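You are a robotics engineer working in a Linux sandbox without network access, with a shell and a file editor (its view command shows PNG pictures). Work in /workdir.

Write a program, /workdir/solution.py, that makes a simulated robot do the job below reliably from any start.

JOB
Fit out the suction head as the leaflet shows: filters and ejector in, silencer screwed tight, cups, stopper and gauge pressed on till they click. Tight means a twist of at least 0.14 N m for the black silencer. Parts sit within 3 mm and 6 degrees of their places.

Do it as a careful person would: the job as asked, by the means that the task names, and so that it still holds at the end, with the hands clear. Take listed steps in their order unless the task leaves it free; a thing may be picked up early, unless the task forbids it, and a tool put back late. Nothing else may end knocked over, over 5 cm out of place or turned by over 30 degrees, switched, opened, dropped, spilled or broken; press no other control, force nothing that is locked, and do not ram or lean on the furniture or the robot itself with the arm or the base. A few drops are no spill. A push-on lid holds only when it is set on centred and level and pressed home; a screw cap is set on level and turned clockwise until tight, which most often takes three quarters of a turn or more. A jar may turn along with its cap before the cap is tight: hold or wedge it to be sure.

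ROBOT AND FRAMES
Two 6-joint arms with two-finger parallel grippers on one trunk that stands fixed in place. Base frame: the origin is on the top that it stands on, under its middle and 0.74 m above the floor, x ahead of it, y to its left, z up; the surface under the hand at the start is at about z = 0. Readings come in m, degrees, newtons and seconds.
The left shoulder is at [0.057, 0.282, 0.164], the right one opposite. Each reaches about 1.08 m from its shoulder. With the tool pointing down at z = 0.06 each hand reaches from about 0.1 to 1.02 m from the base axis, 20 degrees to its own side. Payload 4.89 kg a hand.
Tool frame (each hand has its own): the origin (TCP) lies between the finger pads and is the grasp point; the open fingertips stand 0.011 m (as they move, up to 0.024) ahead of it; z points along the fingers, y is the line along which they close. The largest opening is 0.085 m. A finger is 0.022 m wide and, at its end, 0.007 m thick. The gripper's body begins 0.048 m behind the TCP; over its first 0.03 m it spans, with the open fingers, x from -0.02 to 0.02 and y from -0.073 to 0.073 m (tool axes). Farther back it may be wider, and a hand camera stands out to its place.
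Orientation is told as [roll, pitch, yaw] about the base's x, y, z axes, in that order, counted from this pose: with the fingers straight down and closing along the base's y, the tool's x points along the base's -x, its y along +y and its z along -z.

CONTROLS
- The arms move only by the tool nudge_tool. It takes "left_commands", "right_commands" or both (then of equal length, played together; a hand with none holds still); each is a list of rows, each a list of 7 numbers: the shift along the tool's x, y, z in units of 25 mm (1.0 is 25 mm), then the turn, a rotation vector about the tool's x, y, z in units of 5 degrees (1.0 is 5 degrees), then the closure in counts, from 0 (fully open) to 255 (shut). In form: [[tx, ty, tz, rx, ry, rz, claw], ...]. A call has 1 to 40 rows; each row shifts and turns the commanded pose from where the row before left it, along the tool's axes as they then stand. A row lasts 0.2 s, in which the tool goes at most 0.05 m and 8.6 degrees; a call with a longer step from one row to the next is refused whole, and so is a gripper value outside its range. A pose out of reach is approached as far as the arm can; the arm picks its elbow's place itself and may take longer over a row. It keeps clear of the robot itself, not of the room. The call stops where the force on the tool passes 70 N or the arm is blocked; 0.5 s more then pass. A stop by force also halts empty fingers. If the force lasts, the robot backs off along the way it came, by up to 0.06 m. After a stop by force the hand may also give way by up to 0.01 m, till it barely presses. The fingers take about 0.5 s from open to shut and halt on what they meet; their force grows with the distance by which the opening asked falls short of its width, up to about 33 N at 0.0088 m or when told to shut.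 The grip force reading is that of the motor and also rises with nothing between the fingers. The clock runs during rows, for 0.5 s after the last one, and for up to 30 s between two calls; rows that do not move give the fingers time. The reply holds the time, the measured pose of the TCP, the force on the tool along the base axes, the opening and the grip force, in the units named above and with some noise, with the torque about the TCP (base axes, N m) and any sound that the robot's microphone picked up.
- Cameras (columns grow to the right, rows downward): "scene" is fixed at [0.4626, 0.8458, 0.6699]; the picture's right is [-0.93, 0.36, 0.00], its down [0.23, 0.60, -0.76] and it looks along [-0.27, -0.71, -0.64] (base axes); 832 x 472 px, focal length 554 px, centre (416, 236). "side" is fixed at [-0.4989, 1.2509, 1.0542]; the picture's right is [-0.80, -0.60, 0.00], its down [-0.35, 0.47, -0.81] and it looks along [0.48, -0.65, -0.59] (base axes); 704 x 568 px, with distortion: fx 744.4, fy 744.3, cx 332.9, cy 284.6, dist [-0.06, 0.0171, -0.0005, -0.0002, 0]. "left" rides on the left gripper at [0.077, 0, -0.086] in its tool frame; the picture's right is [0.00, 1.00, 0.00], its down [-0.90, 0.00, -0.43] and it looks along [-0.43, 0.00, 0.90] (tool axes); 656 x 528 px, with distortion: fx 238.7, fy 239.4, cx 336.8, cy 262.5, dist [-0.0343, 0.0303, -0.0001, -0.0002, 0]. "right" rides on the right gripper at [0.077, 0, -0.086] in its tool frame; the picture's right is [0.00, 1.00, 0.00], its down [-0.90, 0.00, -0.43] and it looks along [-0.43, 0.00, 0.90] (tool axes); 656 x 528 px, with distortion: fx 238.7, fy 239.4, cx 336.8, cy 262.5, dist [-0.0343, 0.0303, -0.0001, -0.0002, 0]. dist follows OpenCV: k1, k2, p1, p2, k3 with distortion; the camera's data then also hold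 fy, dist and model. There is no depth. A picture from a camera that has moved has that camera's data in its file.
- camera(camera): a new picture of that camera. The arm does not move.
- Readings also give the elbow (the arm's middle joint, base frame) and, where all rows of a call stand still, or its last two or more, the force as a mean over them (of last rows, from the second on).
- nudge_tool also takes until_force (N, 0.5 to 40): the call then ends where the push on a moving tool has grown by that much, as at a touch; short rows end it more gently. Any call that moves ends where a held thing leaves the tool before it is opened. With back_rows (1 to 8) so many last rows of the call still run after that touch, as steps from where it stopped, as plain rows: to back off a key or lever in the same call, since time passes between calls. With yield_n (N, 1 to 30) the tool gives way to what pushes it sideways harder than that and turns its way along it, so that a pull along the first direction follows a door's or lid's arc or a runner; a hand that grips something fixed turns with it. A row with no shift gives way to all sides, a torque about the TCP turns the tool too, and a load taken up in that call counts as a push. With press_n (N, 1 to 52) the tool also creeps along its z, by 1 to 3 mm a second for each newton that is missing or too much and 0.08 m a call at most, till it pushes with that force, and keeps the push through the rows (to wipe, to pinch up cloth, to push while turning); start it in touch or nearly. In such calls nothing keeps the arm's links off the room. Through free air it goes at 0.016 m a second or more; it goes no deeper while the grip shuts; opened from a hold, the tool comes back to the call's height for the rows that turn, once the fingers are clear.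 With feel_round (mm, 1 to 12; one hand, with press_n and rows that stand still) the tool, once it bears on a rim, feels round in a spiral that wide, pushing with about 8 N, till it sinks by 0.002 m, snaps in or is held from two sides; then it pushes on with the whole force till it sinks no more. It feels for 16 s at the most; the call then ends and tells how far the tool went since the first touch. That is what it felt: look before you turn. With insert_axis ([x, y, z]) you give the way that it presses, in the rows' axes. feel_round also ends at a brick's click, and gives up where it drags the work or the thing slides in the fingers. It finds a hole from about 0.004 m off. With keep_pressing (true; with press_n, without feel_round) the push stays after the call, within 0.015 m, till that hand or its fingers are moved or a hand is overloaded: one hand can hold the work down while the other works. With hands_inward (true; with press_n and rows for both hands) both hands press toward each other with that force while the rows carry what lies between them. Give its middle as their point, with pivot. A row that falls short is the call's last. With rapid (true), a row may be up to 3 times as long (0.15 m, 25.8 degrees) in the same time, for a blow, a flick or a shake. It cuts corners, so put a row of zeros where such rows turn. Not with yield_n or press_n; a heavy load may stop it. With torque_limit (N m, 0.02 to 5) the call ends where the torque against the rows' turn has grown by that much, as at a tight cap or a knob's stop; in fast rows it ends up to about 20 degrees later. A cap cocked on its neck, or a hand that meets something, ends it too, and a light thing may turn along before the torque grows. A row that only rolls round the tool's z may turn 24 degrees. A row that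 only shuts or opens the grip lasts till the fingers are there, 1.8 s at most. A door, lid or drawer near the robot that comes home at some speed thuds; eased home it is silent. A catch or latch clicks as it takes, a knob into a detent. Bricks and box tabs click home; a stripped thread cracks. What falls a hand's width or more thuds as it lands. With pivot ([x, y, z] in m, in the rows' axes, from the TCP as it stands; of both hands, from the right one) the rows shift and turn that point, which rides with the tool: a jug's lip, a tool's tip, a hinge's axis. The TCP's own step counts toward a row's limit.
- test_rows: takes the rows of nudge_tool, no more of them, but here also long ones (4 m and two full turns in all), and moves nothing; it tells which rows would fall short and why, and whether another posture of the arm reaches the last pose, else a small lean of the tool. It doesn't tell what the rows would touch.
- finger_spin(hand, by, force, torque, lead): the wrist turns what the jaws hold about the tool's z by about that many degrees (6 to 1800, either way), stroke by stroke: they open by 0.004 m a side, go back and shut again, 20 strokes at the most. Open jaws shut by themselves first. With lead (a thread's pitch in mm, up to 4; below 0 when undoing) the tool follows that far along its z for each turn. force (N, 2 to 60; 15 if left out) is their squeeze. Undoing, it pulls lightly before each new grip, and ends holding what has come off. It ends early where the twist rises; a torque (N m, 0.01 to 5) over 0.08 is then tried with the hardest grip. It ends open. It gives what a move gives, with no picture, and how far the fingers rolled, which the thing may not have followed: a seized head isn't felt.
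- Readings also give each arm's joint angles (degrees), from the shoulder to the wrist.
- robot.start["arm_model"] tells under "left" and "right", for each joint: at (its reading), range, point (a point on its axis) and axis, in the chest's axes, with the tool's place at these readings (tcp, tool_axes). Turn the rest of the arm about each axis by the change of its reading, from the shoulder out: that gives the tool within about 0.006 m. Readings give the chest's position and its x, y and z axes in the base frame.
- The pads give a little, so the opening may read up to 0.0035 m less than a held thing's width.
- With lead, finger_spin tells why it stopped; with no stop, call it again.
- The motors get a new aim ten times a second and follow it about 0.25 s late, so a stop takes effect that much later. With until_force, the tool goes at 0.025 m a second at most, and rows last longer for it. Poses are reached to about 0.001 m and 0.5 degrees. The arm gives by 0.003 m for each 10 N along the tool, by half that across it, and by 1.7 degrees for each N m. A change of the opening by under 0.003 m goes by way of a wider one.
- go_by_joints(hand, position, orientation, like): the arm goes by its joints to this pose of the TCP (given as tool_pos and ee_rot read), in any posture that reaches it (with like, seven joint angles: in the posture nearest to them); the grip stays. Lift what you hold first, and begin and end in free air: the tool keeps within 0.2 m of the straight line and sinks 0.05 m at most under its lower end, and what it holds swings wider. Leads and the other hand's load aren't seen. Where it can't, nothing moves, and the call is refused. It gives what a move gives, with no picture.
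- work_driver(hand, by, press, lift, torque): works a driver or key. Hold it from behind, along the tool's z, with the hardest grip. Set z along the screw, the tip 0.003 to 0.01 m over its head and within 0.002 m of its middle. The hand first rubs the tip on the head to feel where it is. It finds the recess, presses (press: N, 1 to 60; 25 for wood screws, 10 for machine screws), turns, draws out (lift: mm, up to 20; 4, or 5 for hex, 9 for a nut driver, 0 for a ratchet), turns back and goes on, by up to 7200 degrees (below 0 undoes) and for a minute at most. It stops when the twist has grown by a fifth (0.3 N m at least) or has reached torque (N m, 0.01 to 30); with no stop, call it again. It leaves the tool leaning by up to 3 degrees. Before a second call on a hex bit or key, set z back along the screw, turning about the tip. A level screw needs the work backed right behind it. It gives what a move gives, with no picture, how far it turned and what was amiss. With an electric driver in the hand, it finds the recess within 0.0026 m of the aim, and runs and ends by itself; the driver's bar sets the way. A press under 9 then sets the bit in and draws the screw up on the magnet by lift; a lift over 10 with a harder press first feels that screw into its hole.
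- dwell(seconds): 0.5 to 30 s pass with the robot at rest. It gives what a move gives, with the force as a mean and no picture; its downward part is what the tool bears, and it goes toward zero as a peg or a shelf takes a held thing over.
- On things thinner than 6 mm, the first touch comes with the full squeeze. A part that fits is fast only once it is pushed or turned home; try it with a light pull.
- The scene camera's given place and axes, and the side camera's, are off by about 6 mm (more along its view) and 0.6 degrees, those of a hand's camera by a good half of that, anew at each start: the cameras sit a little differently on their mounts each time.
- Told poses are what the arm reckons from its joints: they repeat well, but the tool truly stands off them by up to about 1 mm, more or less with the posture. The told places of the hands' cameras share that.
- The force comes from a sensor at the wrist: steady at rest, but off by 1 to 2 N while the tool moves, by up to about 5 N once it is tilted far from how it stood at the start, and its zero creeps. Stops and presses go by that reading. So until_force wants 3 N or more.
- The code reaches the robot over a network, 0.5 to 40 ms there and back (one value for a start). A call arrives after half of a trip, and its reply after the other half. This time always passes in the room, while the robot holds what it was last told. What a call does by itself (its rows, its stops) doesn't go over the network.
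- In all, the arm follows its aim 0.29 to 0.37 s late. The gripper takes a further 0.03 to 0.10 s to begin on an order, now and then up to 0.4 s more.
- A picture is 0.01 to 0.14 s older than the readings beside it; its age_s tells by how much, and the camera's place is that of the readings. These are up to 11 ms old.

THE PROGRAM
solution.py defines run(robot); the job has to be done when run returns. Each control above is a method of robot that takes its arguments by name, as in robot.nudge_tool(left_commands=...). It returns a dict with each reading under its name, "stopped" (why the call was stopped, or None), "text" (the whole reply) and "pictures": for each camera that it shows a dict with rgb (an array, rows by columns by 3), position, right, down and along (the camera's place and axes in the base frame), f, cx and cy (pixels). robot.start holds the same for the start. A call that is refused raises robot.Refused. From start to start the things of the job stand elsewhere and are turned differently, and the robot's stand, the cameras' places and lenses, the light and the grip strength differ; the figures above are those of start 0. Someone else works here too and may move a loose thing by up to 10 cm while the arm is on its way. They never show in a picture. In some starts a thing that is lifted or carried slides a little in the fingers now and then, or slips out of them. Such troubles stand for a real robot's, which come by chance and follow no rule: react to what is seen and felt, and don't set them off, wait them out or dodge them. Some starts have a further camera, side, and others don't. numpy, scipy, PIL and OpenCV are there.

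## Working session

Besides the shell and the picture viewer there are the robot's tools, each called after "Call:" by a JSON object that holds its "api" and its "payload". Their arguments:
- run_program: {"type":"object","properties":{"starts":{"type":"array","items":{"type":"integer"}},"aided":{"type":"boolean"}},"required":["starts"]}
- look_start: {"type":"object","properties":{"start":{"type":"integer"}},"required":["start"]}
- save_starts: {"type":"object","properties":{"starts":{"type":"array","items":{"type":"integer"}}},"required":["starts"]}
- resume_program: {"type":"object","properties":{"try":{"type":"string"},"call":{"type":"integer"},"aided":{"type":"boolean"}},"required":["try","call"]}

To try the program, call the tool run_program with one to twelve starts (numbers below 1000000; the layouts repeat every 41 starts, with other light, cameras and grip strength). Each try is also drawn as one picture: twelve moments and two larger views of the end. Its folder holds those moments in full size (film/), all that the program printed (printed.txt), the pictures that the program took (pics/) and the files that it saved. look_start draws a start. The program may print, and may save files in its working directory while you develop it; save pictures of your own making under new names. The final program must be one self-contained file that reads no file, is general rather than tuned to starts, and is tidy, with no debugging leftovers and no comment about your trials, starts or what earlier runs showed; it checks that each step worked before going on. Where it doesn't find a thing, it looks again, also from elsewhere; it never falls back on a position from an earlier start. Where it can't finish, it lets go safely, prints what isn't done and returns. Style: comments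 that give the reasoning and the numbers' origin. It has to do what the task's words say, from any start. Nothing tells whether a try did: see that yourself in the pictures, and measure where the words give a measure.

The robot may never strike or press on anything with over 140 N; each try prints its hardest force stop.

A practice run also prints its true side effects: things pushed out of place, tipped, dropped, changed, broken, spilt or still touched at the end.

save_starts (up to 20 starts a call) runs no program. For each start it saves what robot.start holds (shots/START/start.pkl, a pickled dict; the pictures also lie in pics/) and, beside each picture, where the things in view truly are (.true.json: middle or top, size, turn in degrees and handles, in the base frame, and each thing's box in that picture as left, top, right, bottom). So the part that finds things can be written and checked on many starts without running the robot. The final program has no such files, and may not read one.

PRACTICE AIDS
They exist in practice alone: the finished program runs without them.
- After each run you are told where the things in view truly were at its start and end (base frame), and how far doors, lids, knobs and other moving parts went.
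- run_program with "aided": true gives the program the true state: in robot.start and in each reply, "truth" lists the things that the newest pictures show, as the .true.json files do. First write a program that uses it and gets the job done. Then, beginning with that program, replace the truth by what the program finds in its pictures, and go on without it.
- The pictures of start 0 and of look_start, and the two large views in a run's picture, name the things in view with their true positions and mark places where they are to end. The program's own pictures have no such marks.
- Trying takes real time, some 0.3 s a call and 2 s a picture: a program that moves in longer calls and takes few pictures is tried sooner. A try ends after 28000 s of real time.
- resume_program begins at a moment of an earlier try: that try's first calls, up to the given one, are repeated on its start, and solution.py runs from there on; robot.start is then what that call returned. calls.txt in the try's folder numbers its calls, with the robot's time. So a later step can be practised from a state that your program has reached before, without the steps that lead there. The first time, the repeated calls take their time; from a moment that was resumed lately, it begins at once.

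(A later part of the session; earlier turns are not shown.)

```bash
cd /workdir && wc -l src/* && cat src/a_model.py
```

```text
   390 src/a_model.py
   543 src/b_vision.py
   255 src/c_arm.py
   195 src/d_plan.py
   167 src/e_bench.py
   493 src/f_job.py
  2043 total
"""Fit out the suction head: filters, cups, ejector, silencer, stopper and gauge.

The hand cameras survey the bench and are calibrated on the head's bores. Every part is a
solid of revolution, so its pose follows from its outline in two close pictures. A planner
picks arm and grip so that both the pick and the fitting are reachable and clear; a part
that cannot be fitted from the way it lies is set down another way first. Each fitting is
checked by feel and by sight before the next begins.

Lengths are in metres and angles in degrees. Tables of sizes are in millimetres.
"""
import contextlib
import functools
import itertools
from collections import namedtuple

import cv2
import numpy as np
from scipy.ndimage import grey_opening, map_coordinates, maximum_filter
from scipy.optimize import least_squares
from scipy.spatial.transform import Rotation

MM = 0.001
X, Y, UP = np.eye(3)


# ------------------------------------------------------------------ geometry

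def unit(v):
    return v / np.sqrt((v * v).sum(-1, keepdims=True) + 1e-24)


def cross(a, b):
    """For single vectors, where numpy's own is slow."""
    return np.array([a[1] * b[2] - a[2] * b[1], a[2] * b[0] - a[0] * b[2], a[0] * b[1] - a[1] * b[0]])


def turn(axis, degrees):
    return Rotation.from_rotvec(axis * np.radians(degrees)).as_matrix()


def angle(a, b):
    return np.degrees(np.arccos(np.clip(a @ b, -1, 1)))


def heading(degrees):
    return np.array([np.cos(np.radians(degrees)), np.sin(np.radians(degrees)), 0])


def tilted(way, degrees):
    """The direction so far from the vertical, leaning that way."""
    return UP * np.cos(np.radians(degrees)) + heading(np.degrees(np.arctan2(way[1], way[0]))) * np.sin(np.radians(degrees))


def across(axis):
    """A direction square to axis: the one nearest to y, unless axis itself is near y."""
    hint = Y if abs(axis[1]) < 0.8 else X
    return unit(hint - axis * (hint @ axis))


def grid(*axes):
    return np.stack(np.meshgrid(*axes, indexing="ij"), -1).reshape(-1, len(axes))


def ring(radius, count, height=0.0):
    return np.array([radius * heading(360 * i / count) + height * UP for i in range(count)])


class Pose(namedtuple("Pose", "p R")):
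    """A position and the axes that go with it, as the columns of R."""

    def to_world(self, points):
        return self.p + np.asarray(points) @ self.R.T

    def to_local(self, points):
        return (np.asarray(points) - self.p) @ self.R

    def moved(self, shift):
        return Pose(self.p + shift, self.R)


def on_bench(x, y, yaw):
    return Pose(np.array([x, y, 0.0]), turn(UP, yaw))


def yaw_of(pose):
    return np.degrees(np.arctan2(pose.R[1, 0], pose.R[0, 0]))


class Solid:
    """An obstacle: a box, or a cylinder about its own z, given by its half sizes."""

    def __init__(self, pose, half, is_round=False):
        self.pose, self.half, self.is_round = pose, np.asarray(half, float), is_round
        self.corner = self.half[[0, 0, 1]] if is_round else self.half
        extent = np.abs(pose.R) @ self.corner
        self.bounds = np.array([pose.p - extent, pose.p + extent])

    def distance(self, points):
        x, y, z = np.abs(self.pose.to_local(points)).T
        offsets = [q - half for q, half in zip((np.sqrt(x * x + y * y), z) if self.is_round else (x, y, z), self.half)]
        outside = np.sqrt(sum(np.maximum(q, 0) ** 2 for q in offsets))
        return (outside + np.minimum(functools.reduce(np.maximum, offsets), 0)).T

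    def meets(self, eye, rays, margin):
        """Which of the lines of sight pass through it, or within the margin."""
        half = self.corner + margin
        start, way = self.pose.to_local(eye), rays @ self.pose.R + 1e-12
        first, second = (-half - start) / way, (half - start) / way
        enters, leaves = np.minimum(first, second).max(1), np.maximum(first, second).min(1)
        hit = (enters < leaves) & (leaves > 0)
        if self.is_round:
            nearest = np.clip(-way[:, :2] @ start[:2] / (way[:, :2] ** 2).sum(1), enters, leaves)
            hit &= np.linalg.norm(start[:2] + nearest[:, None] * way[:, :2], axis=1) < half[0]
        return hit


def clearance(solids, points, limit):
    """Each point's distance from the bench and the nearest solid, counted up to the limit."""
    flat = points.reshape(-1, 3).T.copy()
    least = np.minimum(flat[2], limit)
    bounds = np.reshape([solid.bounds for solid in solids], (-1, 2, 3)) + [[-limit], [limit]]
    for i in np.flatnonzero(((bounds[:, 0] < flat.max(1)) & (bounds[:, 1] > flat.min(1))).all(1)):
        near = np.flatnonzero(((flat > bounds[i, 0, :, None]) & (flat < bounds[i, 1, :, None])).all(0))
        if len(near):
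            least[near] = np.minimum(least[near], solids[i].distance(flat[:, near].T))
    return least.reshape(points.shape[:-1])


def box(frame, low, high):
    low, high = np.array(low) * MM, np.array(high) * MM
    return Solid(Pose(frame.to_world((low + high) / 2), frame.R), (high - low) / 2)


def rod(start, end, radius):
    axis = unit(end - start)
    side = across(axis)
    pose = Pose((start + end) / 2, np.array([cross(side, axis), side, axis]).T)
    return Solid(pose, [radius, np.linalg.norm(end - start) / 2], True)


# --------------------------------------------------------------------- parts

class Silhouette:
    """By how much a line of sight misses a solid of revolution (below 0: it hits).

    That depends only on the line's angle to the axis and on its offset from the solid's
    middle, along and across the axis, so it is tabulated once. The solid comes in pieces:
    a profile, and the least and greatest angle from its top at which that piece shows.
    """
    CELL, HALF, STEP, UNIT = 0.35 * MM, 100, 3, 0.005 * MM

    def __init__(self, pieces, middle):
        around = ring(1, 48)
        layers = []
        for degrees in range(0, 181, self.STEP):
            sin, cos = np.sin(np.radians(degrees)), np.cos(np.radians(degrees))
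            # Drawn twice as fine as the table, with four more bits for the corners.
            mask = np.zeros((4 * self.HALF + 1,) * 2, np.uint8)
            for profile, least, most in pieces:
                rims = [np.column_stack([r * around[:, 1], (h - middle) * sin + r * around[:, 0] * cos])
                        for h, r in np.array(profile) * MM]
                for pair in zip(rims, rims[1:] or rims) if least <= degrees <= most else ():
                    corners = np.round((np.vstack(pair) / self.CELL + self.HALF) * 32)
                    cv2.fillConvexPoly(mask, cv2.convexHull(corners.astype(np.int32)), 1, shift=4)
            signed = (cv2.distanceTransform(1 - mask, cv2.DIST_L2, cv2.DIST_MASK_PRECISE)
                      - cv2.distanceTransform(mask, cv2.DIST_L2, cv2.DIST_MASK_PRECISE) + mask)
            layers.append(np.minimum(signed[::2, 2 * self.HALF::2] * self.CELL / 2, 0.1) / self.UNIT)
        self.table = np.array(layers, np.int16)

    def miss(self, centres, axes, eyes, rays):
        """One row for each pose (centres, axes), one column for each line (eyes, rays)."""
        offset = eyes - centres[:, None]
        offset = offset - (offset * rays).sum(-1, keepdims=True) * rays
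        cos = np.clip(-axes @ rays.T, -0.999999, 0.999999)
        along = np.einsum("pnk,pk->pn", offset, axes) / np.sqrt(1 - cos ** 2)
        aside = np.sqrt(np.maximum((offset ** 2).sum(-1) - along ** 2, 0))
        index = [np.degrees(np.arccos(cos)) / self.STEP,
                 along / self.CELL + self.HALF, aside / self.CELL]
        return map_coordinates(self.table, index, float, order=1, mode="nearest") * self.UNIT


class Kind:
    """A kind of part.

    profile: (height, radius) from the end that meets the head to the top.
    grip:    the heights between which the pads may hold it.
    seat:    the height of its foot over the bench once it is home.
    rim:     how far it goes into or over its port, from the port's rim to its seat.
    fixing:  "drop" (it lies in its bore), "click" or "screw".
    marks:   pieces with an outline of their own, by colour, as Silhouette takes them.
    """

    def __init__(self, name, colour, profile, grip, seat, rim, fixing, **marks):
        self.name, self.colour, self.fixing = name, colour, fixing
        self.profile = np.array(profile) * MM
        self.length = self.profile[-1, 0]
        self.grip, self.seat, self.rim = np.array(grip) * MM, seat * MM, rim * MM
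        self.width = 2 * max(r for h, r in self.profile if h >= self.grip[0])
        self.radius = np.hypot(*(self.profile - [self.length / 2, 0]).T).max()
        self.pieces = {colour: [(profile, 0, 180)], **marks}
        # It can rest on either end, and on each long side of its outline's hull.
        hull = cv2.convexHull(np.float32([(0, 0), *profile, (profile[-1][0], 0)]), returnPoints=False)
        sides = np.diff(self.profile[np.sort(hull.ravel())[1:-1] - 1], axis=0)
        self.rests = [0, 180] + [np.degrees(np.arctan2(h, r)) for h, r in sides if h > 8 * MM]

    @functools.lru_cache(None)
    def faces(self, seated):
        """The outlines that the part shows, by colour. A stem is hidden once it is in."""
        cut = self.rim / MM if seated and self.profile[0, 1] < 6 * MM else 0
        if seated and not cut:
            return self.faces(False)
        faces = {}
        for colour, pieces in self.pieces.items():
            shown = [([(max(h, cut), r if h >= cut else np.interp(cut, *np.transpose(profile))) for h, r in profile],
                      *angles) for profile, *angles in pieces if profile[-1][0] > cut]
            if shown:
                faces[colour] = Silhouette(shown, self.length / 2)
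        return faces


# Sizes as measured on the parts in side view; seats and rims as felt while pressing them home.
FILTER = Kind("filter", "white", [(0, 3), (1.5, 4), (13.4, 4), (13.5, 6.1), (23.7, 6.1), (24.5, 5.3)],
              (13.5, 24), 39, 13.5, "drop", lit=[([(24.1, 5.7)], 0, 75), ([(0.5, 3.5)], 105, 180)])
SLEEVE = [(0, 10.7), (0.7, 11.15), (11.5, 11.15)]
SMALL_CUP = Kind("small cup", "orange", SLEEVE + [(14.8, 12.2), (18.3, 10.6), (21.8, 12.2), (25.8, 10.6),
                                                  (32.9, 13.4), (33.6, 13.4)], (14, 33), 41, 11.5, "click")
LARGE_CUP = Kind("large cup", "blue", SLEEVE + [(14.8, 16.3), (18.3, 13.1), (21.8, 16.3), (25.8, 13.1),
                                                (32.9, 17.4), (33.6, 17.4)], (14, 33), 41, 11.5, "click")
EJECTOR = Kind("ejector", "green", [(0, 3.8), (2, 5.3), (20.5, 5.3), (21.2, 4.8), (22.8, 4.8),
                                    (23.5, 5.3), (35.2, 5.3), (36, 4.7)], (18, 35), 36, 18, "drop")
SILENCER = Kind("silencer", "black", [(0, 13), (1.2, 14.3), (13, 14.3), (13.5, 13.5), (36, 13.5),
                                      (38, 11.8)], (8, 36), 41, 13, "screw")
STOPPER = Kind("stopper", "red", [(0, 2.8), (1.5, 3.8), (11.9, 3.8), (12, 7.8), (25.2, 7.8), (26, 7)],
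               (12, 25), 38, 12, "click")
DRUM, STEM = [(16, 18.3), (17.7, 19.9), (32, 19.9), (33, 19.2)], [(0, 2.8), (1.5, 3.8), (12, 3.8)]
GAUGE = Kind("gauge", "black", STEM + [(12, 6.8), (16, 6.8)] + DRUM, (18, 32), 38.5, 12, "click",
             black=[(DRUM, 0, 180)], lit=[([(33, 18)], 0, 87)], brass=[(STEM, 75, 180)])
KINDS = (FILTER, SMALL_CUP, LARGE_CUP, EJECTOR, SILENCER, STOPPER, GAUGE)

RIM = ring(1, 12)


class Part(namedtuple("Part", "kind centre axis fit", defaults=[0.0])):
    """A part's middle and the way its top points, on the bench or in a tool's frame.

    fit tells how well that matched the pictures, from 0 to 1.
    """

    def at(self, height):
        return self.centre + (height - self.kind.length / 2) * self.axis

    def moved(self, shift):
        return self._replace(centre=self.centre + shift)

    def rims(self):
        """Points on its edges, with the lowest of each among them."""
        side = unit(cross(self.axis, UP)) if abs(self.axis[2]) < 0.9999 else across(self.axis)
        heights, radii = self.kind.profile.T[..., None, None]
        return (self.at(heights) + radii * (RIM @ [side, cross(self.axis, side), self.axis])).reshape(-1, 3)

    def skin(self):
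        """Points on its edges and on the faces between them."""
        rims = self.rims().reshape(-1, len(RIM), 3)
        return np.linspace(rims[:-1], rims[1:], 4).reshape(-1, 3)

    def to_world(self, pose):
        return Part(self.kind, pose.to_world(self.centre), pose.R @ self.axis)

    def to_local(self, pose):
        return Part(self.kind, pose.to_local(self.centre), self.axis @ pose.R)

    def solids(self):
        """Two cylinders: its lower end, and the rest from where it widens."""
        h, r = self.kind.profile.T
        split = max(h[r > 0.85 * r.max()].min() - 2 * MM, 2 * MM)
        return [rod(self.at(0), self.at(split), r[h <= max(split, 2 * MM)].max()),
                rod(self.at(split), self.at(self.kind.length), r.max())]

    def contains(self, point):
        return (np.linalg.norm(point - self.centre) < self.kind.radius + 2 * MM
                and any(solid.distance(point) < 2 * MM for solid in self.solids()))


def resting(kind, place, axis=UP):
    """The part with its middle over that place and its lowest point at that height."""
    part = Part(kind, place, axis)
    return part.moved((place[2] - part.rims()[:, 2].min()) * UP)


# ----------------------------------------------------------------- the bench

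# The head's ports from its middle, as measured: x, y, height at which the dark of the bore
# begins (1 mm under the rim), radius of the bore, outer radius.
PORTS = np.array([(0.1, -113.9, 49.2, 4.4, 9.8), (-27.9, -58.1, 49, 4.4, 9.8), (26.1, -58.1, 52.7, 6.3, 10.3)]
                 + [(x, y, 51.7, 4.6, 8.2) for y in (0, 59, 117.9) for x in (-28, 28)]) * MM
END_PORT, PLAIN_PORT, BRASS_PORT = 0, 1, 2
TRAY_TOP, PLATE_TOP = 6 * MM, 35 * MM

# The leaflet's steps in their order: each kind, and the ports that take it.
STEPS = ((FILTER, (3, 4, 5, 6, 7, 8)), (SMALL_CUP, (5, 6)), (LARGE_CUP, (3, 4, 7, 8)),
         (EJECTOR, (BRASS_PORT,)), (SILENCER, (BRASS_PORT,)),
         (STOPPER, (PLAIN_PORT,)), (GAUGE, (END_PORT,)))
COUNTS = {kind: len(ports) for kind, ports in STEPS}

# The two trays as measured: half sizes, then x, y, radius and top of each socket or peg.
SOCKET_TRAY = ((80.5, 102.5), [(x, y, 10, 21) for x in (0, -46.5) for y in (82.5, 38.5, -5.5, -68)]
               + [(55, 39, 10, 21), (55, -50, 6.5, 15)])
PEG_TRAY = ((62, 89.5), [(x, y, 6.5, 15) for x in (-34, 34) for y in (-62, 0, 62)])
BIN_HALF, BIN_TOP = np.array([118, 72]), 128
LEAFLET_HALF, LEAFLET_TOP = 210, np.array([193, 0, 265])    # its top edge from its foot

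# The robot's own fixed parts as measured: the mast's foot, bar and pole, and the arms' feet.
BASE = Pose(np.zeros(3), np.eye(3))
TRUNK = [rod(0 * UP, 0.075 * UP, 0.05), box(BASE, (-130, -25, 0), (70, 25, 110)),
         rod(np.array([-0.01, 0, 0.1]), np.array([-0.17, 0, 0.9]), 0.02)]
TRUNK += [rod(np.array([0.06, y, 0]), np.array([0.06, y, 0.1]), 0.078) for y in (-0.42, 0.42)]


def head_solids(head):
    """The plate, its clamps and their bolts, and the ports."""
    solids = [box(head, (-47.5, -138, 0), (47.5, 145, PLATE_TOP / MM))]
    for y in (-96.5, 103.5):
        solids.append(box(head, (-68.5, y - 14, 0), (68.5, y + 14, 12.5)))
        solids += [rod(*head.to_world(np.array([(x, y, 0), (x, y, 16)]) * MM), 5.5 * MM) for x in (-58.5, 58.5)]
    return solids + [rod(head.to_world([x, y, PLATE_TOP]), head.to_world([x, y, z + MM]), r)
                     for x, y, z, _, r in PORTS]


def wall_solids(head):
    """The head is clamped to the bench, so the walls stand at fixed distances from it."""
    frame = on_bench(*head.p[:2], 0)
    return [box(frame, (450, -900, 0), (550, 900, 1500)), box(frame, (-900, -890, 0), (550, -790, 1500))]


def tray_solids(pose, tray):
    (x, y), pegs = tray
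    return [box(pose, (-x, -y, -10), (x, y, TRAY_TOP / MM))] + [
        rod(pose.to_world([x, y, 0]), pose.to_world([x, y, top]), r) for x, y, r, top in np.array(pegs) * MM]


def leaflet_solids(pose):
    """A block whose front is the sheet, deep enough to take in the stand behind it."""
    lean = Pose(pose.p, pose.R @ turn(Y, angle(unit(LEAFLET_TOP), UP)))
    return [box(lean, (-2, -LEAFLET_HALF - 4, 0), (250, LEAFLET_HALF + 4, np.linalg.norm(LEAFLET_TOP) + 4))]


# --------------------------------------------------------------- the gripper

LENS = np.array([0.077, 0, -0.086])


def tip_reach(gap):
    """How far the fingertips stand ahead of the TCP: they swing on 57.5 mm links."""
    return np.sqrt(57.5 ** 2 - (gap / MM / 2 - 5.7) ** 2) * MM - 33 * MM


def finger_boxes(gap):
    """Low and high corners (tool frame, as measured) of pads, their backs and the links."""
    half, tip = gap / MM / 2, tip_reach(gap) / MM
    one = [((-11, half, tip - 8), (11, half + 7.5, tip)),
           ((-11, half, tip - 38), (11, half + 13, tip - 7)),
           ((-14, half, tip - 47), (14, half + 16, tip - 38)),
           ((-20, half, tip - 75), (20, half + 32, tip - 47))]
    return one + [((a[0], -b[1], a[2]), (b[0], -a[1], b[2])) for a, b in one]


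# The palm, the links' roots, the camera with its stem, and the box opposite it.
PALM_BOXES = [((-27, -38, -100), (20, 38, -44)), ((-14, -72, -95), (14, 72, -62)),
              ((65, -15, -119), (102, 15, -83)), ((35, -7, -126), (70, 7, -100)),
              ((-56, -18, -123), (-30, 18, -83))]


def edge_points(boxes, spacing):
    """Points along the boxes' edges. All obstacles are too thick to pass between those."""
    points = []
    for low, high in boxes:
        counts = np.ceil(np.subtract(high, low) / spacing).astype(int) + 1
        lattice = grid(*map(np.linspace, low, high, counts))
        points.append(lattice[((lattice == low) | (lattice == high)).sum(1) >= 2])
    return np.vstack(points) * MM


@functools.lru_cache(64)
def finger_points(gap):
    boxes = finger_boxes(gap)
    return np.vstack([edge_points(boxes[0::4] + boxes[1::4], 6), edge_points(boxes[2::4] + boxes[3::4], 14)])


PALM = edge_points(PALM_BOXES, 20)
GRIPPER = np.vstack([PALM, edge_points(finger_boxes(0.06), 25), edge_points(finger_boxes(0.01)[:1], 25)])
```

```bash
cd /workdir && cat src/b_vision.py
```

```text
# -------------------------------------------------------------------- seeing

# Hue and least strength of each paint against the bench's grey, in the plane of
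# log(red / green) and log(blue / green), as measured: direction, leeway, strength.
PAINTS = {"blue": (150, 22, 0.4), "orange": (-47, 16, 0.45), "red": (-5, 18, 0.45),
          "green": (-143, 25, 0.35), "brass": (-76, 13, 0.4), "navy": (105, 20, 0.3)}


def ramp(value, low, high):
    return np.clip((value - low) / (high - low), 0, 1)


def blur(image, sigma):
    return cv2.GaussianBlur(image, (0, 0), sigma)


def sample(image, pixels):
    """Interpolate between the pixels. Masks are kept in bytes to save memory, and read from 0 to 1."""
    values = map_coordinates(image, [pixels[..., 1], pixels[..., 0]], np.float32, order=1, mode="nearest")
    return values / 255 if image.dtype == np.uint8 else values


class Camera:
    """What is learnt about one hand camera: how it sits on its mount, and its colour cast."""

    def __init__(self):
        self.offset = np.zeros(6)       # shift and rotation vector, in its own axes
        self.casts = []


class View:
    """One picture, with the camera's place and the fingers masked."""

    def __init__(self, picture, camera, tool, gap, arms, screens=()):
        self.camera, self.tool, self.gap, self.arms = camera, tool, gap, arms
        self.rgb = picture["rgb"]
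        self.told = Pose(np.array(picture["position"]), Rotation.from_matrix(
            np.column_stack([picture["right"], picture["down"], picture["along"]])).as_matrix())
        self.focal = np.array([picture["f"], picture.get("fy", picture["f"])])
        self.middle = np.array([picture["cx"], picture["cy"]])
        self.dist = np.array(picture.get("dist", np.zeros(5)), float)
        log = self.logs()
        upper = log[:len(log) // 2:2, ::2].reshape(-1, 3)      # mostly bench, no fingers
        camera.casts.append(np.median(upper - upper[:, 1:2], axis=0))
        self.light = log[..., 1] - np.float32(np.percentile(upper[:, 1], 65))      # 0 on the lit bench
        self.aim(screens)

    def logs(self):
        return np.log(blur(self.rgb.astype(np.float32), 0.8) + 4)

    def aim(self, screens=()):
        """Take on the camera's calibration, and mask the gripper and these solids."""
        self.pose = self.placed(self.camera.offset)
        self.cache = {}
        rows, columns = self.rgb.shape[:2]
        rays = self.rays(grid(np.arange(1.5, rows, 4), np.arange(1.5, columns, 4))[:, ::-1])
        hidden = rays[:, 2] > -0.3          # too flat to show the bench
        for solid in [*screens, *self.arms]:
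            hidden |= solid.meets(self.pose.p, rays, 4 * MM)
        hidden = cv2.resize(hidden.reshape(len(range(2, rows, 4)), -1).astype(np.uint8), (columns, rows))
        hidden[:3] = hidden[:, :3] = hidden[:, -3:] = 1
        for low, high in finger_boxes(self.gap):
            corners = self.tool.to_world(grid(*zip(low, high)) * MM)
            cv2.fillConvexPoly(hidden, cv2.convexHull(self.project(corners).astype(np.int32)), 1)
        hidden[int(self.project(self.tool.to_world(-0.03 * UP))[1]):] = 1
        self.open = 255 * (1 - cv2.dilate(hidden, np.ones((3, 3))))

    def placed(self, offset):
        return Pose(self.told.to_world(offset[:3]), self.told.R @ Rotation.from_rotvec(offset[3:]).as_matrix())

    def project(self, points, pose=None):
        q = (pose or self.pose).to_local(points)
        depth = np.maximum(q[..., 2], 1e-4)
        x, y = np.clip(q[..., 0] / depth, -2, 2), np.clip(q[..., 1] / depth, -2, 2)
        k1, k2, p1, p2, k3 = self.dist
        r = x * x + y * y
        return self.middle + self.focal * np.stack([x * k + 2 * p1 * x * y + p2 * (r + 2 * x * x),
                                                    y * k + 2 * p2 * x * y + p1 * (r + 2 * y * y)], -1)

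    def rays(self, pixels):
        if not len(pixels):
            return np.zeros((0, 3))
        flat = ((pixels - self.middle) / self.focal).reshape(-1, 1, 2)
        flat = cv2.undistortPoints(flat, np.eye(3), self.dist).reshape(-1, 2)
        return unit(np.column_stack([flat, np.ones(len(flat))]) @ self.pose.R.T)

    def grain(self, point):
        """The size of a pixel at that point, were it in the middle of the picture."""
        return np.linalg.norm(point - self.pose.p, axis=-1) / self.focal[0]

    def sees(self, points):
        return sample(self.open, self.project(points))

    def paint(self, colour):
        """For each pixel, how much it looks like that colour."""
        if colour == "lit":
            return self.paint("white")
        if colour not in self.cache:
            log = self.logs() - np.median(self.camera.casts, axis=0).astype(np.float32)
            red, blue = log[..., 0] - log[..., 1], log[..., 2] - log[..., 1]
            light, strength = self.light, np.hypot(red, blue)
            plain = 1 - ramp(strength, 0.25, 0.35)
            if colour == "white":       # filters, dial and paper are 0.18 warmer; sunlit bench 0.09
                halo = cv2.dilate(ramp(strength, 0.3, 0.4) * (red > blue), np.ones((5, 5)))
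                value = ramp(red - blue, 0.02, 0.16) * ramp(light, -1.1, -0.8) * (1 - halo)
            elif colour == "black":     # the silencer is 1.1 darker than the bench, a tray 0.6
                value = ramp(-light, 0.55, 1.1) * plain
            elif colour == "bore":      # darker than all round it, even in deep shade
                value = ramp(blur(light, 5) - light, 0.05, 0.35) * plain
            elif colour == "grey":      # the trays are also 0.1 colder
                value = ramp(blue - red - 0.15 * light, 0.08, 0.16) * plain
            else:
                hue, leeway, least = PAINTS[colour]
                off = np.abs((np.degrees(np.arctan2(blue, red)) - hue + 180) % 360 - 180)
                value = ramp(-off, -leeway - 5, -leeway + 5) * ramp(strength, least - 0.2, least + 0.1)
            self.cache[colour] = (255 * value).astype(np.uint8)
        return self.cache[colour]

    def edges(self):
        """Every colour edge to a part of a pixel, and its normal."""
        if "edges" not in self.cache:
            red, green, blue = np.moveaxis(np.sqrt(self.rgb.astype(np.float32) + 4), 2, 0)
            # Colour is grainier than brightness, so it is smoothed more.
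            layers = [blur((red + green + blue) / 3, 0.6), blur(red - blue, 1.1),
                      blur(green - (red + blue) / 2, 1.1)]
            gy, gx = np.gradient(np.array(layers), axis=(1, 2))
            xx, xy, yy = (gx * gx).sum(0), (gx * gy).sum(0), (gy * gy).sum(0)
            strength = np.sqrt((xx + yy) / 2 + np.hypot((xx - yy) / 2, xy))
            rows, columns = np.nonzero((strength > 0.07) & (self.open > 0))
            way = 0.5 * np.arctan2(2 * xy, xx - yy)[rows, columns]
            pixels, normals = np.column_stack([columns, rows]), np.column_stack([np.cos(way), np.sin(way)])
            before, here, after = (sample(strength, pixels + k * normals) for k in (-1, 0, 1))
            peak = (here > before) & (here >= after)
            shift = (before - after)[peak] / (before - 2 * here + after)[peak] / 2
            self.cache["edges"] = np.float32(pixels[peak] + shift[:, None] * normals[peak]), normals[peak]
        return self.cache["edges"]

    def outline(self, colour):
        """Lines of sight along the borders of that colour, and a pixel further out."""
        if ("outline", colour) not in self.cache:
            pixels, normals = self.edges()
            pixels, normals = np.vstack([pixels, pixels]), np.vstack([normals, -normals])
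            inside, outside = (sample(self.paint(colour), pixels + k * normals) for k in (-2, 2))
            step = sample(self.light, pixels + 2 * normals) - sample(self.light, pixels - 2 * normals)
            if colour == "black":       # against a tray in shadow only the step in brightness tells
                border = (inside > 0.15) & (step > 0.15)
            elif colour == "lit":
                border = (inside > 0.35) & (step < -0.05)
            elif colour == "white":     # a shaded side keeps little of its colour
                border = (inside > 0.2) & (outside < 0.5 * inside)
            else:
                border = (inside > 0.35) & (outside < inside - 0.25)
            pixels, normals = pixels[border], normals[border]
            self.cache["outline", colour] = np.float32([self.rays(pixels), self.rays(pixels + normals)])
        return self.cache["outline", colour]


def votes(views, colours, points):
    """How far the views agree that there is each colour at each point; near views count more."""
    flat = points.reshape(-1, 3)
    totals, weights = np.zeros((len(colours), len(flat)), np.float32), np.zeros(len(flat), np.float32)
    for view in views:
        pixels = view.project(flat)
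        seen = np.flatnonzero((pixels > 0).all(1) & (pixels < view.open.shape[::-1]).all(1))
        weight = sample(view.open, pixels[seen]) * (MM / view.grain(flat[seen])) ** 2
        seen, weight = seen[weight > 0], weight[weight > 0]
        weights[seen] += weight
        totals[:, seen] += weight * np.array([sample(view.paint(colour), pixels[seen]) for colour in colours])
    return (totals / (weights + 0.05)).reshape(len(colours), *points.shape[:-1])


def vote(views, colour, points):
    return votes(views, [colour], points)[0]


# ------------------------------------------------------------- fixed things

def locate(score, guess, spans, fine=1):
    """The (x, y, yaw) near guess that score likes best: a grid, then finer ones round its best."""
    best, spans, steps = np.array(guess, float), np.array(spans, float), np.array([0.012, 0.012, 6]) / fine
    while steps[0] > 0.5 * MM:
        trials = best + grid(*[np.arange(-(s // d), s // d + 1) * d for s, d in zip(spans, steps)])
        yaw = np.radians(trials[:, 2:])

        def lay(points):
            x, y, z = np.asarray(points).T
            return np.stack([trials[:, :1] + x * np.cos(yaw) - y * np.sin(yaw),
                             trials[:, 1:2] + x * np.sin(yaw) + y * np.cos(yaw), z + 0 * yaw], -1)

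        scores = score(lay)
        best, spans, steps = trials[scores.argmax()], steps * 1.01, steps / 2
    return on_bench(*best), scores.max()


def border(half, height, count=7):
    """Points round a rectangle."""
    along = np.linspace(-0.9, 0.9, count)
    points = np.vstack([grid([-1, 1], along), grid(along, [-1, 1])]) * half
    return np.column_stack([points, np.full(len(points), height)]) * MM


class Chart:
    """The vote for one colour over the whole bench at one height, for quick look-up."""
    CELL = 2 * MM
    XS, YS = np.arange(0, 0.76, CELL), np.arange(-0.8, 0.8, CELL)

    def __init__(self, views, colour, height):
        self.points = grid(self.XS, self.YS, [height])
        self.image = vote(views, colour, self.points).reshape(len(self.XS), -1)

    def __call__(self, points):
        return sample(self.image, (points[..., 1::-1] - [self.YS[0], self.XS[0]]) / self.CELL)

    def densest(self, radius):
        return self.points[blur(self.image, radius / self.CELL).argmax()]

    def clear(self, solid, margin=0.0):
        self.image[solid.distance(self.points).reshape(self.image.shape) < margin] = 0


def find_head(views):
    """By its brass port and the pattern of dark bores round it; None if it is not in sight."""
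    brass, best = Chart(views, "brass", 0.047), (None, 0.2)
    rims = (PORTS[:, None, :3] + ring(0.009, 6)).reshape(-1, 3)
    for _ in range(3):
        spot = brass.densest(0.006)
        brass.clear(rod(spot - UP, spot + UP, 0.03))
        # View by view, as the cameras are not calibrated yet and disagree by a bore's width.
        for view in (view for view in views if view.sees(spot[None])[0] > 0.5):
            def contrast(lay):
                bore, rim = (sample(view.light, view.project(lay(at))) for at in (PORTS[:, :3], rims))
                darker = np.median(rim.reshape(len(rim), -1, 6), axis=2) - bore
                return (darker.clip(0, 0.5) * view.sees(lay(PORTS[:, :3]))).mean(1)

            found = locate(contrast, [*(spot - PORTS[BRASS_PORT, :3])[:2], 0], [0.013, 0.013, 15], fine=4)
            best = max(best, found, key=lambda pair: pair[1])
    return best[0]


def find_leaflet(views, head):
    """Paper just inside the sheet's foot and sides, and none just outside."""
    def rim(inset):
        top = LEAFLET_TOP * np.array([[0.04], [0.1], [0.16], [0.22], [0.3], [0.4]])
        front = (inset * unit(LEAFLET_TOP) if inset > 0 else inset * X) + np.outer(np.linspace(-190, 190, 12), Y)
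        return np.vstack([front] + [top + side * (LEAFLET_HALF - inset) * Y for side in (-1, 1)]) * MM

    inside, outside = np.vstack([rim(3), rim(12)]), np.vstack([rim(-3), rim(-12)])
    pose, score = locate(lambda lay: vote(views, "white", lay(inside)).mean(1)
                         - vote(views, "white", lay(outside)).mean(1), [head.p[0] + 0.24, head.p[1], 0], [0.06, 0.22, 13])
    return leaflet_solids(pose) if score > 0.1 else []


def find_bin(views):
    """Dark blue just inside its foot and the rims of its sides, and none just outside."""
    def rim(inset):
        sides = grid(np.linspace(-0.6, 0.6, 5) * BIN_HALF[0], [-1, 1], [BIN_TOP - 6]) * [1, BIN_HALF[1] - inset, 1]
        return np.vstack([border(BIN_HALF - inset, 3, 5), sides * MM])

    spot = Chart(views, "navy", 0.03).densest(0.04)
    views = [view for view in views if view.sees(spot + ring(0.07, 6)).any()]
    inside, outside = rim(7), rim(-5)
    pose, score = locate(lambda lay: vote(views, "navy", lay(inside)).mean(1)
                         - vote(views, "navy", lay(outside)).mean(1), [*spot[:2], 0], [0.08, 0.06, 48])
    return [box(pose, (*-BIN_HALF, 0), (*BIN_HALF, BIN_TOP))] if score > 0.1 else []


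def find_trays(views, head):
    """Each tray's grey rectangle. Shadows blur that, so the sockets are placed by their bores."""
    grey, bores = Chart(views, "grey", TRAY_TOP), Chart(views, "bore", 0.021)
    grey.clear(head_solids(head)[0], 2 * MM)
    solids = []
    for tray in (SOCKET_TRAY, PEG_TRAY):
        half, pegs = np.array(tray[0]), np.array(tray[1])[:, :3] * MM
        inside = np.vstack([border(half - inset, 0) for inset in (3, 12, 35)])
        outside = np.vstack([border(half + outset, 0) for outset in (3, 12)])
        pose, score = locate(lambda lay: grey(lay(inside)).mean(1) - grey(lay(outside)).mean(1),
                             [*grey.densest(0.05)[:2], 0], [0.08, 0.1, 90])
        if score > 0.3:
            if tray is SOCKET_TRAY:
                spots = (pegs[:, None] + ring(2 * MM, 4)).reshape(-1, 3)
                pose = max((locate(lambda lay: bores(lay(spots)).mean(1), [*pose.p[:2], yaw_of(pose) + flip],
                                   [0.03, 0.03, 10], fine=3) for flip in (0, 180)), key=lambda pair: pair[1])[0]
            solids += tray_solids(pose, tray)
            grey.clear(solids[-1 - len(pegs)], 0.01)
    return solids


def bore_pixel(view, centre, radius, search):
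    """Where a bore's middle shows in the picture, from the edge of its dark disc; or None."""
    light, around = blur(view.rgb[..., :2].mean(2, np.float32), 0.5) + 4, ring(1, 24)

    def at(points):
        return sample(light, view.project(points))

    span = np.arange(-search, search + 1e-6, 0.5 * MM)
    trials = (centre + grid(span, span, [0]))[:, None]
    contrast = np.log(at(trials + around * (radius + 1.2 * MM)) / at(trials + around * (radius - 1.2 * MM)))
    contrast = contrast.clip(-1, 0.5).mean(1)
    centre, radii = trials[contrast.argmax(), 0], radius + np.arange(-1.5, 1.51, 0.1) * MM
    if contrast.max() < 0.25 or view.sees(centre + around * 2 * radius).min() < 1:
        return None
    circle, step = np.column_stack([around[:, :2], np.ones(24)]), 0.4 * MM * around[:, None]
    for _ in range(2):
        spokes = centre + around[:, None] * radii[:, None]
        found, weight = radii[(at(spokes + step) - at(spokes - step)).argmax(1)], np.ones(24)
        for _ in range(5):
            fit = np.linalg.lstsq(circle * weight[:, None], found * weight, rcond=None)[0]
            weight = 1 / np.hypot(1, (found - circle @ fit) / (0.25 * MM))
        centre = centre + [fit[0], fit[1], 0]
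    return view.project(centre)


def calibrate(camera, views, head):
    """Fit the camera's mount and the head's place together to the bores, seen from all round.

    Returns the head as this arm reckons places, or None if the fit is poor.
    """
    spread = np.array([3 * MM] * 3 + [np.radians(0.35)] * 3)     # the mount's stated error
    x = np.r_[head.p[:2], yaw_of(head), camera.offset]
    for search in (12 * MM, 2 * MM):
        seen = [(view, port[:3], bore_pixel(view, on_bench(*x[:3]).to_world(port[:3]), port[3], search))
                for view in views for port in PORTS]
        seen = [item for item in seen if item[2] is not None]
        if len(seen) < 12:
            return None

        def errors(x):
            head = on_bench(*x[:3])
            pixels = [view.project(head.to_world(port), view.placed(x[3:])) - pixel for view, port, pixel in seen]
            return np.r_[np.ravel(pixels) / 0.25, x[3:] / spread]

        x = least_squares(errors, x, loss="soft_l1", x_scale=np.r_[MM, MM, 0.3, spread]).x
        camera.offset = x[3:]
        for view in views:
            view.aim()
    return on_bench(*x[:3]) if np.median(np.abs(errors(x))) < 2.5 else None


# --------------------------------------------------------------- loose parts

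class Outlines:
    """The borders of one kind's colours near a spot, in several views, to fit its pose to."""

    def __init__(self, kind, views, spot, leeway, seated=False):
        self.kind, self.views, self.spot, self.faces = kind, views, spot, kind.faces(seated)
        self.lines, sources = [], []
        for colour, face in self.faces.items():
            rows = []
            for number, view in enumerate(views):
                rays, beyond = view.outline(colour)
                near = np.linalg.norm(np.cross(rays, spot - view.pose.p), axis=1) < kind.radius + leeway
                eye = np.tile([*view.pose.p, view.grain(spot)], (near.sum(), 1))
                rows.append(np.column_stack([eye, rays[near], beyond[near]]))
                sources += [number] * near.sum()
            self.lines.append((face, np.vstack(rows)))
        self.grain = np.concatenate([lines[:, 3] for _, lines in self.lines])
        self.source = np.eye(len(views))[sources]       # which view each line comes from

    def misses(self, centres, axes, beyond=False):
        """In pixels, one row for each pose."""
        return np.hstack([face.miss(centres, axes, lines[:, :3], lines[:, 7:] if beyond else lines[:, 4:7])
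                          for face, lines in self.lines]) / self.grain

    def weights(self, centres, axes, scale):
        """A border counts where it lies near the part's own and faces the same way."""
        misses = self.misses(centres, axes)
        outward = self.misses(centres, axes, True) - misses > 0.15
        return misses, outward / (1 + (misses / scale) ** 2) ** 2

    def fit(self, starts, shift, tilt, scales, frame=BASE):
        """Refine each start by robust Gauss-Newton steps, and return the parts and their scores.

        shift and tilt are how far the truth may lie from a start: along the frame's axes,
        and in degrees about the frame's y and the axis square to it. With no tilt given, a
        part only turns about the vertical. There is a step for each of the scales, which
        tell in mm how far off a border may lie and still count.
        """
        centres, axes = np.array([p.centre for p in starts]), np.array([p.axis for p in starts])
        lever, nudge = 15 * MM, 0.25 * MM
        prior = 0.5 / np.r_[np.ones(3) * shift, np.radians(np.ones(2) * (tilt or 60)) * lever] ** 2
        gone = np.zeros((len(starts), 5))
        for scale in scales:
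            sides = np.array([across(axis) for axis in axes @ frame.R]) @ frame.R.T
            tips = np.stack([np.cross(sides, axes), sides] if tilt else [np.cross(UP, axes), 0 * axes], 1) / lever
            misses, weights = self.weights(centres, axes, np.maximum(scale * MM / self.grain, 0.8))
            slopes = [self.misses(centres + nudge * way, axes) for way in frame.R.T]
            slopes += [self.misses(centres, unit(axes + nudge * tips[:, k])) for k in (0, 1)]
            slopes = (np.stack(slopes, -1) - misses[..., None]) / nudge
            weighted = np.swapaxes(slopes * weights[..., None], 1, 2)
            normal = weighted @ slopes + np.diag(prior + 0.5 / MM ** 2)
            step = -np.linalg.solve(normal, weighted @ misses[..., None] + (prior * gone)[..., None])[..., 0]
            gone += step
            centres = centres + step[:, :3] @ frame.R.T
            axes = unit(axes + step[:, 3:4] * tips[:, 0] + step[:, 4:] * tips[:, 1])
        # The roots favour a pose that suits all views over one that suits only one of them.
        weights = self.weights(centres, axes, np.maximum(scale * MM / self.grain, 1))[1]
        scores = np.sqrt(weights @ self.source).sum(1) ** 2
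        return [Part(self.kind, *pose) for pose in zip(centres, axes)], scores

    def rated(self, part):
        """The part with its fit: the share of its border found, times that of its colour.

        That is taken over the two best views, as it may be hidden in others.
        """
        centre, axis = part.centre[None], part.axis[None]
        found = self.weights(centre, axis, 1.5)[1] @ self.source
        fits = []
        for view, border_found in zip(self.views, found[0]):
            grain = view.grain(part.centre)
            span = np.arange(-1.5 * self.kind.radius // grain, 1.5 * self.kind.radius / grain + 1)
            pixels = view.project(part.centre) + grid(span, span)
            pixels = pixels[sample(view.open, pixels) > 0.5]
            rays, length, filled, area = view.rays(pixels), 0, 0, 0
            inner = np.zeros(len(rays), bool)
            for colour, face in reversed(self.faces.items()):
                if colour == "black" and len(self.faces) > 1 and not inner.any():
                    border_found *= 0.5     # with dial and stem hidden, it could be any black thing
                misses = face.miss(centre, axis, view.pose.p[None], rays)[0] / grain
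                mine = (misses < -0.7) & ~inner
                length += (np.abs(misses) < 0.5).sum()
                paint = sample(view.paint(colour), pixels[mine])
                # In full light black plastic is only 0.75 darker than the bench.
                filled += np.minimum(paint * (2 if colour == "black" else 1), 1).sum()
                if colour == "white":       # a piece of the dial has white all round it, a filter has not
                    beside = sample(view.paint(colour), pixels[np.abs(misses - 3) < 1])
                    filled *= 1 - 0.8 * ramp(beside.sum() / max(len(beside), 1), 0.12, 0.4)
                area += mine.sum()
                inner |= misses < 1
            fits.append(min(border_found / max(length, 12), 1) * filled / max(area, 1))
        return part._replace(fit=np.mean(np.sqrt(sorted(fits)[-2:])) ** 2)


COARSE, FINE = np.geomspace(4, 1, 7), np.geomspace(1.5, 0.4, 8)
HUNCH = 0.05        # the fit given to a spot of colour that is worth a closer look


def contact(part, supports):
    """How far the part is from what bears it, and whether it leans on something raised."""
    skin = part.skin()
    gaps = clearance(supports, skin, 0.01)
    return gaps.min(), np.ptp(skin[gaps < max(gaps.min(), 0) + 2.5 * MM, 2]) > 4.5 * MM


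def groove(part, views):
    """How much the shading along an ejector breaks where its groove should be."""
    heights, total = np.arange(18.5, 25.6, 0.5) * MM, 0
    for view in views:
        facing = unit(np.cross(part.axis, np.cross(view.pose.p - part.centre, part.axis)))
        lines = np.array([[part.at(h) + part.kind.width / 2 * turn(part.axis, aside) @ facing for h in heights]
                          for aside in range(-45, 46, 15)])
        shade = sample(view.logs().mean(2), view.project(lines)).mean(0)
        total += view.sees(lines).min() * np.std(shade - np.linspace(shade[0], shade[-1], len(shade)))
    return total


def identify(kind, views, spot, supports, sure=1.0):
    """The pose of a part of this kind near the spot.

    Most parts stand, so that is tried first, and taken at once if it fits better than sure.
    """
    outlines = Outlines(kind, views, spot, 10 * MM)
    if len(outlines.grain) < 10:
        return resting(kind, spot * [1, 1, 0])
    levels = [z for z in (0, TRAY_TOP, PLATE_TOP)
              if z == 0 or any(solid.distance(np.r_[spot[:2], z - MM]) < kind.radius for solid in supports)]

    def borne(parts):
        """Nothing floats or is sunk into what bears it, beyond the cameras' error."""
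        return 1 - 0.5 * ramp(np.abs([contact(part, supports)[0] for part in parts]), 2.5 * MM, 5.5 * MM)

    def on_flat(centres, axes, scales):
        """Fit parts that keep their tilt, each from each level."""
        starts = [resting(kind, np.r_[centre[:2], z], axis) for centre, axis in zip(centres, axes) for z in levels]
        parts, scores = outlines.fit(starts, np.array([20, 20, 0.7]) * MM, None, scales)
        return parts, scores * borne(parts)

    def leaders(parts, scores):
        """The borders that a pose explains are one half of the evidence, its fit the other."""
        return [(scores[i] * part.fit, part) for i in np.argsort(-scores)[:3] for part in [outlines.rated(parts[i])]]

    entries = leaders(*on_flat([spot], [UP], np.r_[COARSE, FINE]))
    if entries[0][1].fit < sure:
        axes = [UP, -UP] + [tilted(heading(h), tilt) for tilt in (45, 90) for h in range(0, 360, 30)]
        level = levels[-1] if spot[2] > PLATE_TOP else 0
        free, scores = outlines.fit([resting(kind, np.r_[spot[:2], level], axis) for axis in axes], 20 * MM, 60, COARSE)
        free = [free[i] for i in np.argsort(-scores * borne(free))[:4]]
        # The two ends of a part look much alike, so each pose is also tried end for end.
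        free, scores = outlines.fit(free + [part._replace(axis=-part.axis) for part in free], 20 * MM, 60, FINE)
        # A free pose takes up more of the errors, so it has to fit clearly better than one that
        # rests on a flat surface: the more so if there is nothing for it to lean on.
        entries += leaders(free, scores * borne(free) * [0.85 if contact(part, supports)[1] else 0.5 for part in free])
        near = [(spot, -UP)] + [(part.centre, tilted(part.axis, tilt)) for part in free for tilt in kind.rests
                                if abs(angle(part.axis, UP) - tilt) < 30]
        flat, scores = on_flat(*zip(*near), np.r_[COARSE[2:], FINE])
        entries += leaders(flat, scores * [1 if part.axis[2] > 0.99 else 0.92 for part in flat])
    part = max(entries, key=lambda entry: entry[0])[1]
    if kind is EJECTOR:     # its outline is the same both ways; if in doubt, it is not upside down
        part = max(part, part._replace(axis=-part.axis), key=lambda part: groove(part, views) * 1.5 ** part.axis[2])
    gap, leaning = contact(part, supports)
    return part if leaning or abs(gap) > 3 * MM else part.moved(-gap * UP)


def seated(views, seat):
    """The part as it shows if it stands in its port, home or not."""
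    outlines = Outlines(seat.kind, views, seat.centre, 12 * MM, seated=True)
    if len(outlines.grain) < 10:
        return seat
    parts, scores = outlines.fit([seat.moved(rise * UP) for rise in (0, 5 * MM, 12 * MM)],
                                 np.array([0.5, 0.5, 5]) * MM, 1, np.r_[COARSE[3:], FINE])
    return outlines.rated(parts[scores.argmax()])


def find_parts(views, kinds, supports, low, high, known, sure):
    """The parts of these kinds between two corners of the bench, the best fitting first."""
    xs, ys = np.arange(low[0], high[0], 2 * MM), np.arange(low[1], high[1], 2 * MM)
    heights = np.array([7, 14, 22, 30, 42, 54, 66]) * MM
    points = grid(heights, xs, ys)[:, [1, 2, 0]].reshape(len(heights), len(xs), -1, 3)
    colours = [colour for colour in ("blue", "orange", "green", "red", "black", "lit")
               if any(colour in kind.pieces for kind in kinds)]
    found = []
    for colour, layers in zip(colours, np.stack([votes(views, colours, layer) for layer in points], 1)):
        alike = [kind for kind in kinds if colour in kind.pieces]
        # A part's middle shows in its colour from all sides, and so does only that point.
        width = min(kind.width for kind in alike)
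        scores = np.array([blur(layer, width / 8 / MM) for layer in layers])
        scores -= grey_opening(scores, (1, 23, 23))        # light and shade are wider than any part
        peaks = (scores == maximum_filter(scores, (13, 7, 7))) & (scores > 0.2)
        peaks[peaks] = clearance(supports, points[peaks].reshape(-1, 3), 0.01) > 0 if peaks.any() else []
        tries = 3 + sum(COUNTS[kind] for kind in alike)
        for spot in points[peaks][np.argsort(-scores[peaks])]:
            if tries and not any(part.contains(spot) for part in known + [p for p in found if p.fit > 0.5]):
                near = sorted(views, key=lambda view: view.grain(spot) + 1 - view.sees(spot[None])[0])[:4]
                found += [identify(kind, near, spot, supports, sure) for kind in alike]
                tries -= 1
    parts = []
    for part in sorted(found, key=lambda part: -part.fit):
        rivals = [other for other in parts if other.kind is part.kind or other.fit > part.fit + 0.05]
        if not any(other.contains(part.centre) for other in known + rivals):
            parts.append(part._replace(fit=max(part.fit, HUNCH)))
    return parts
```

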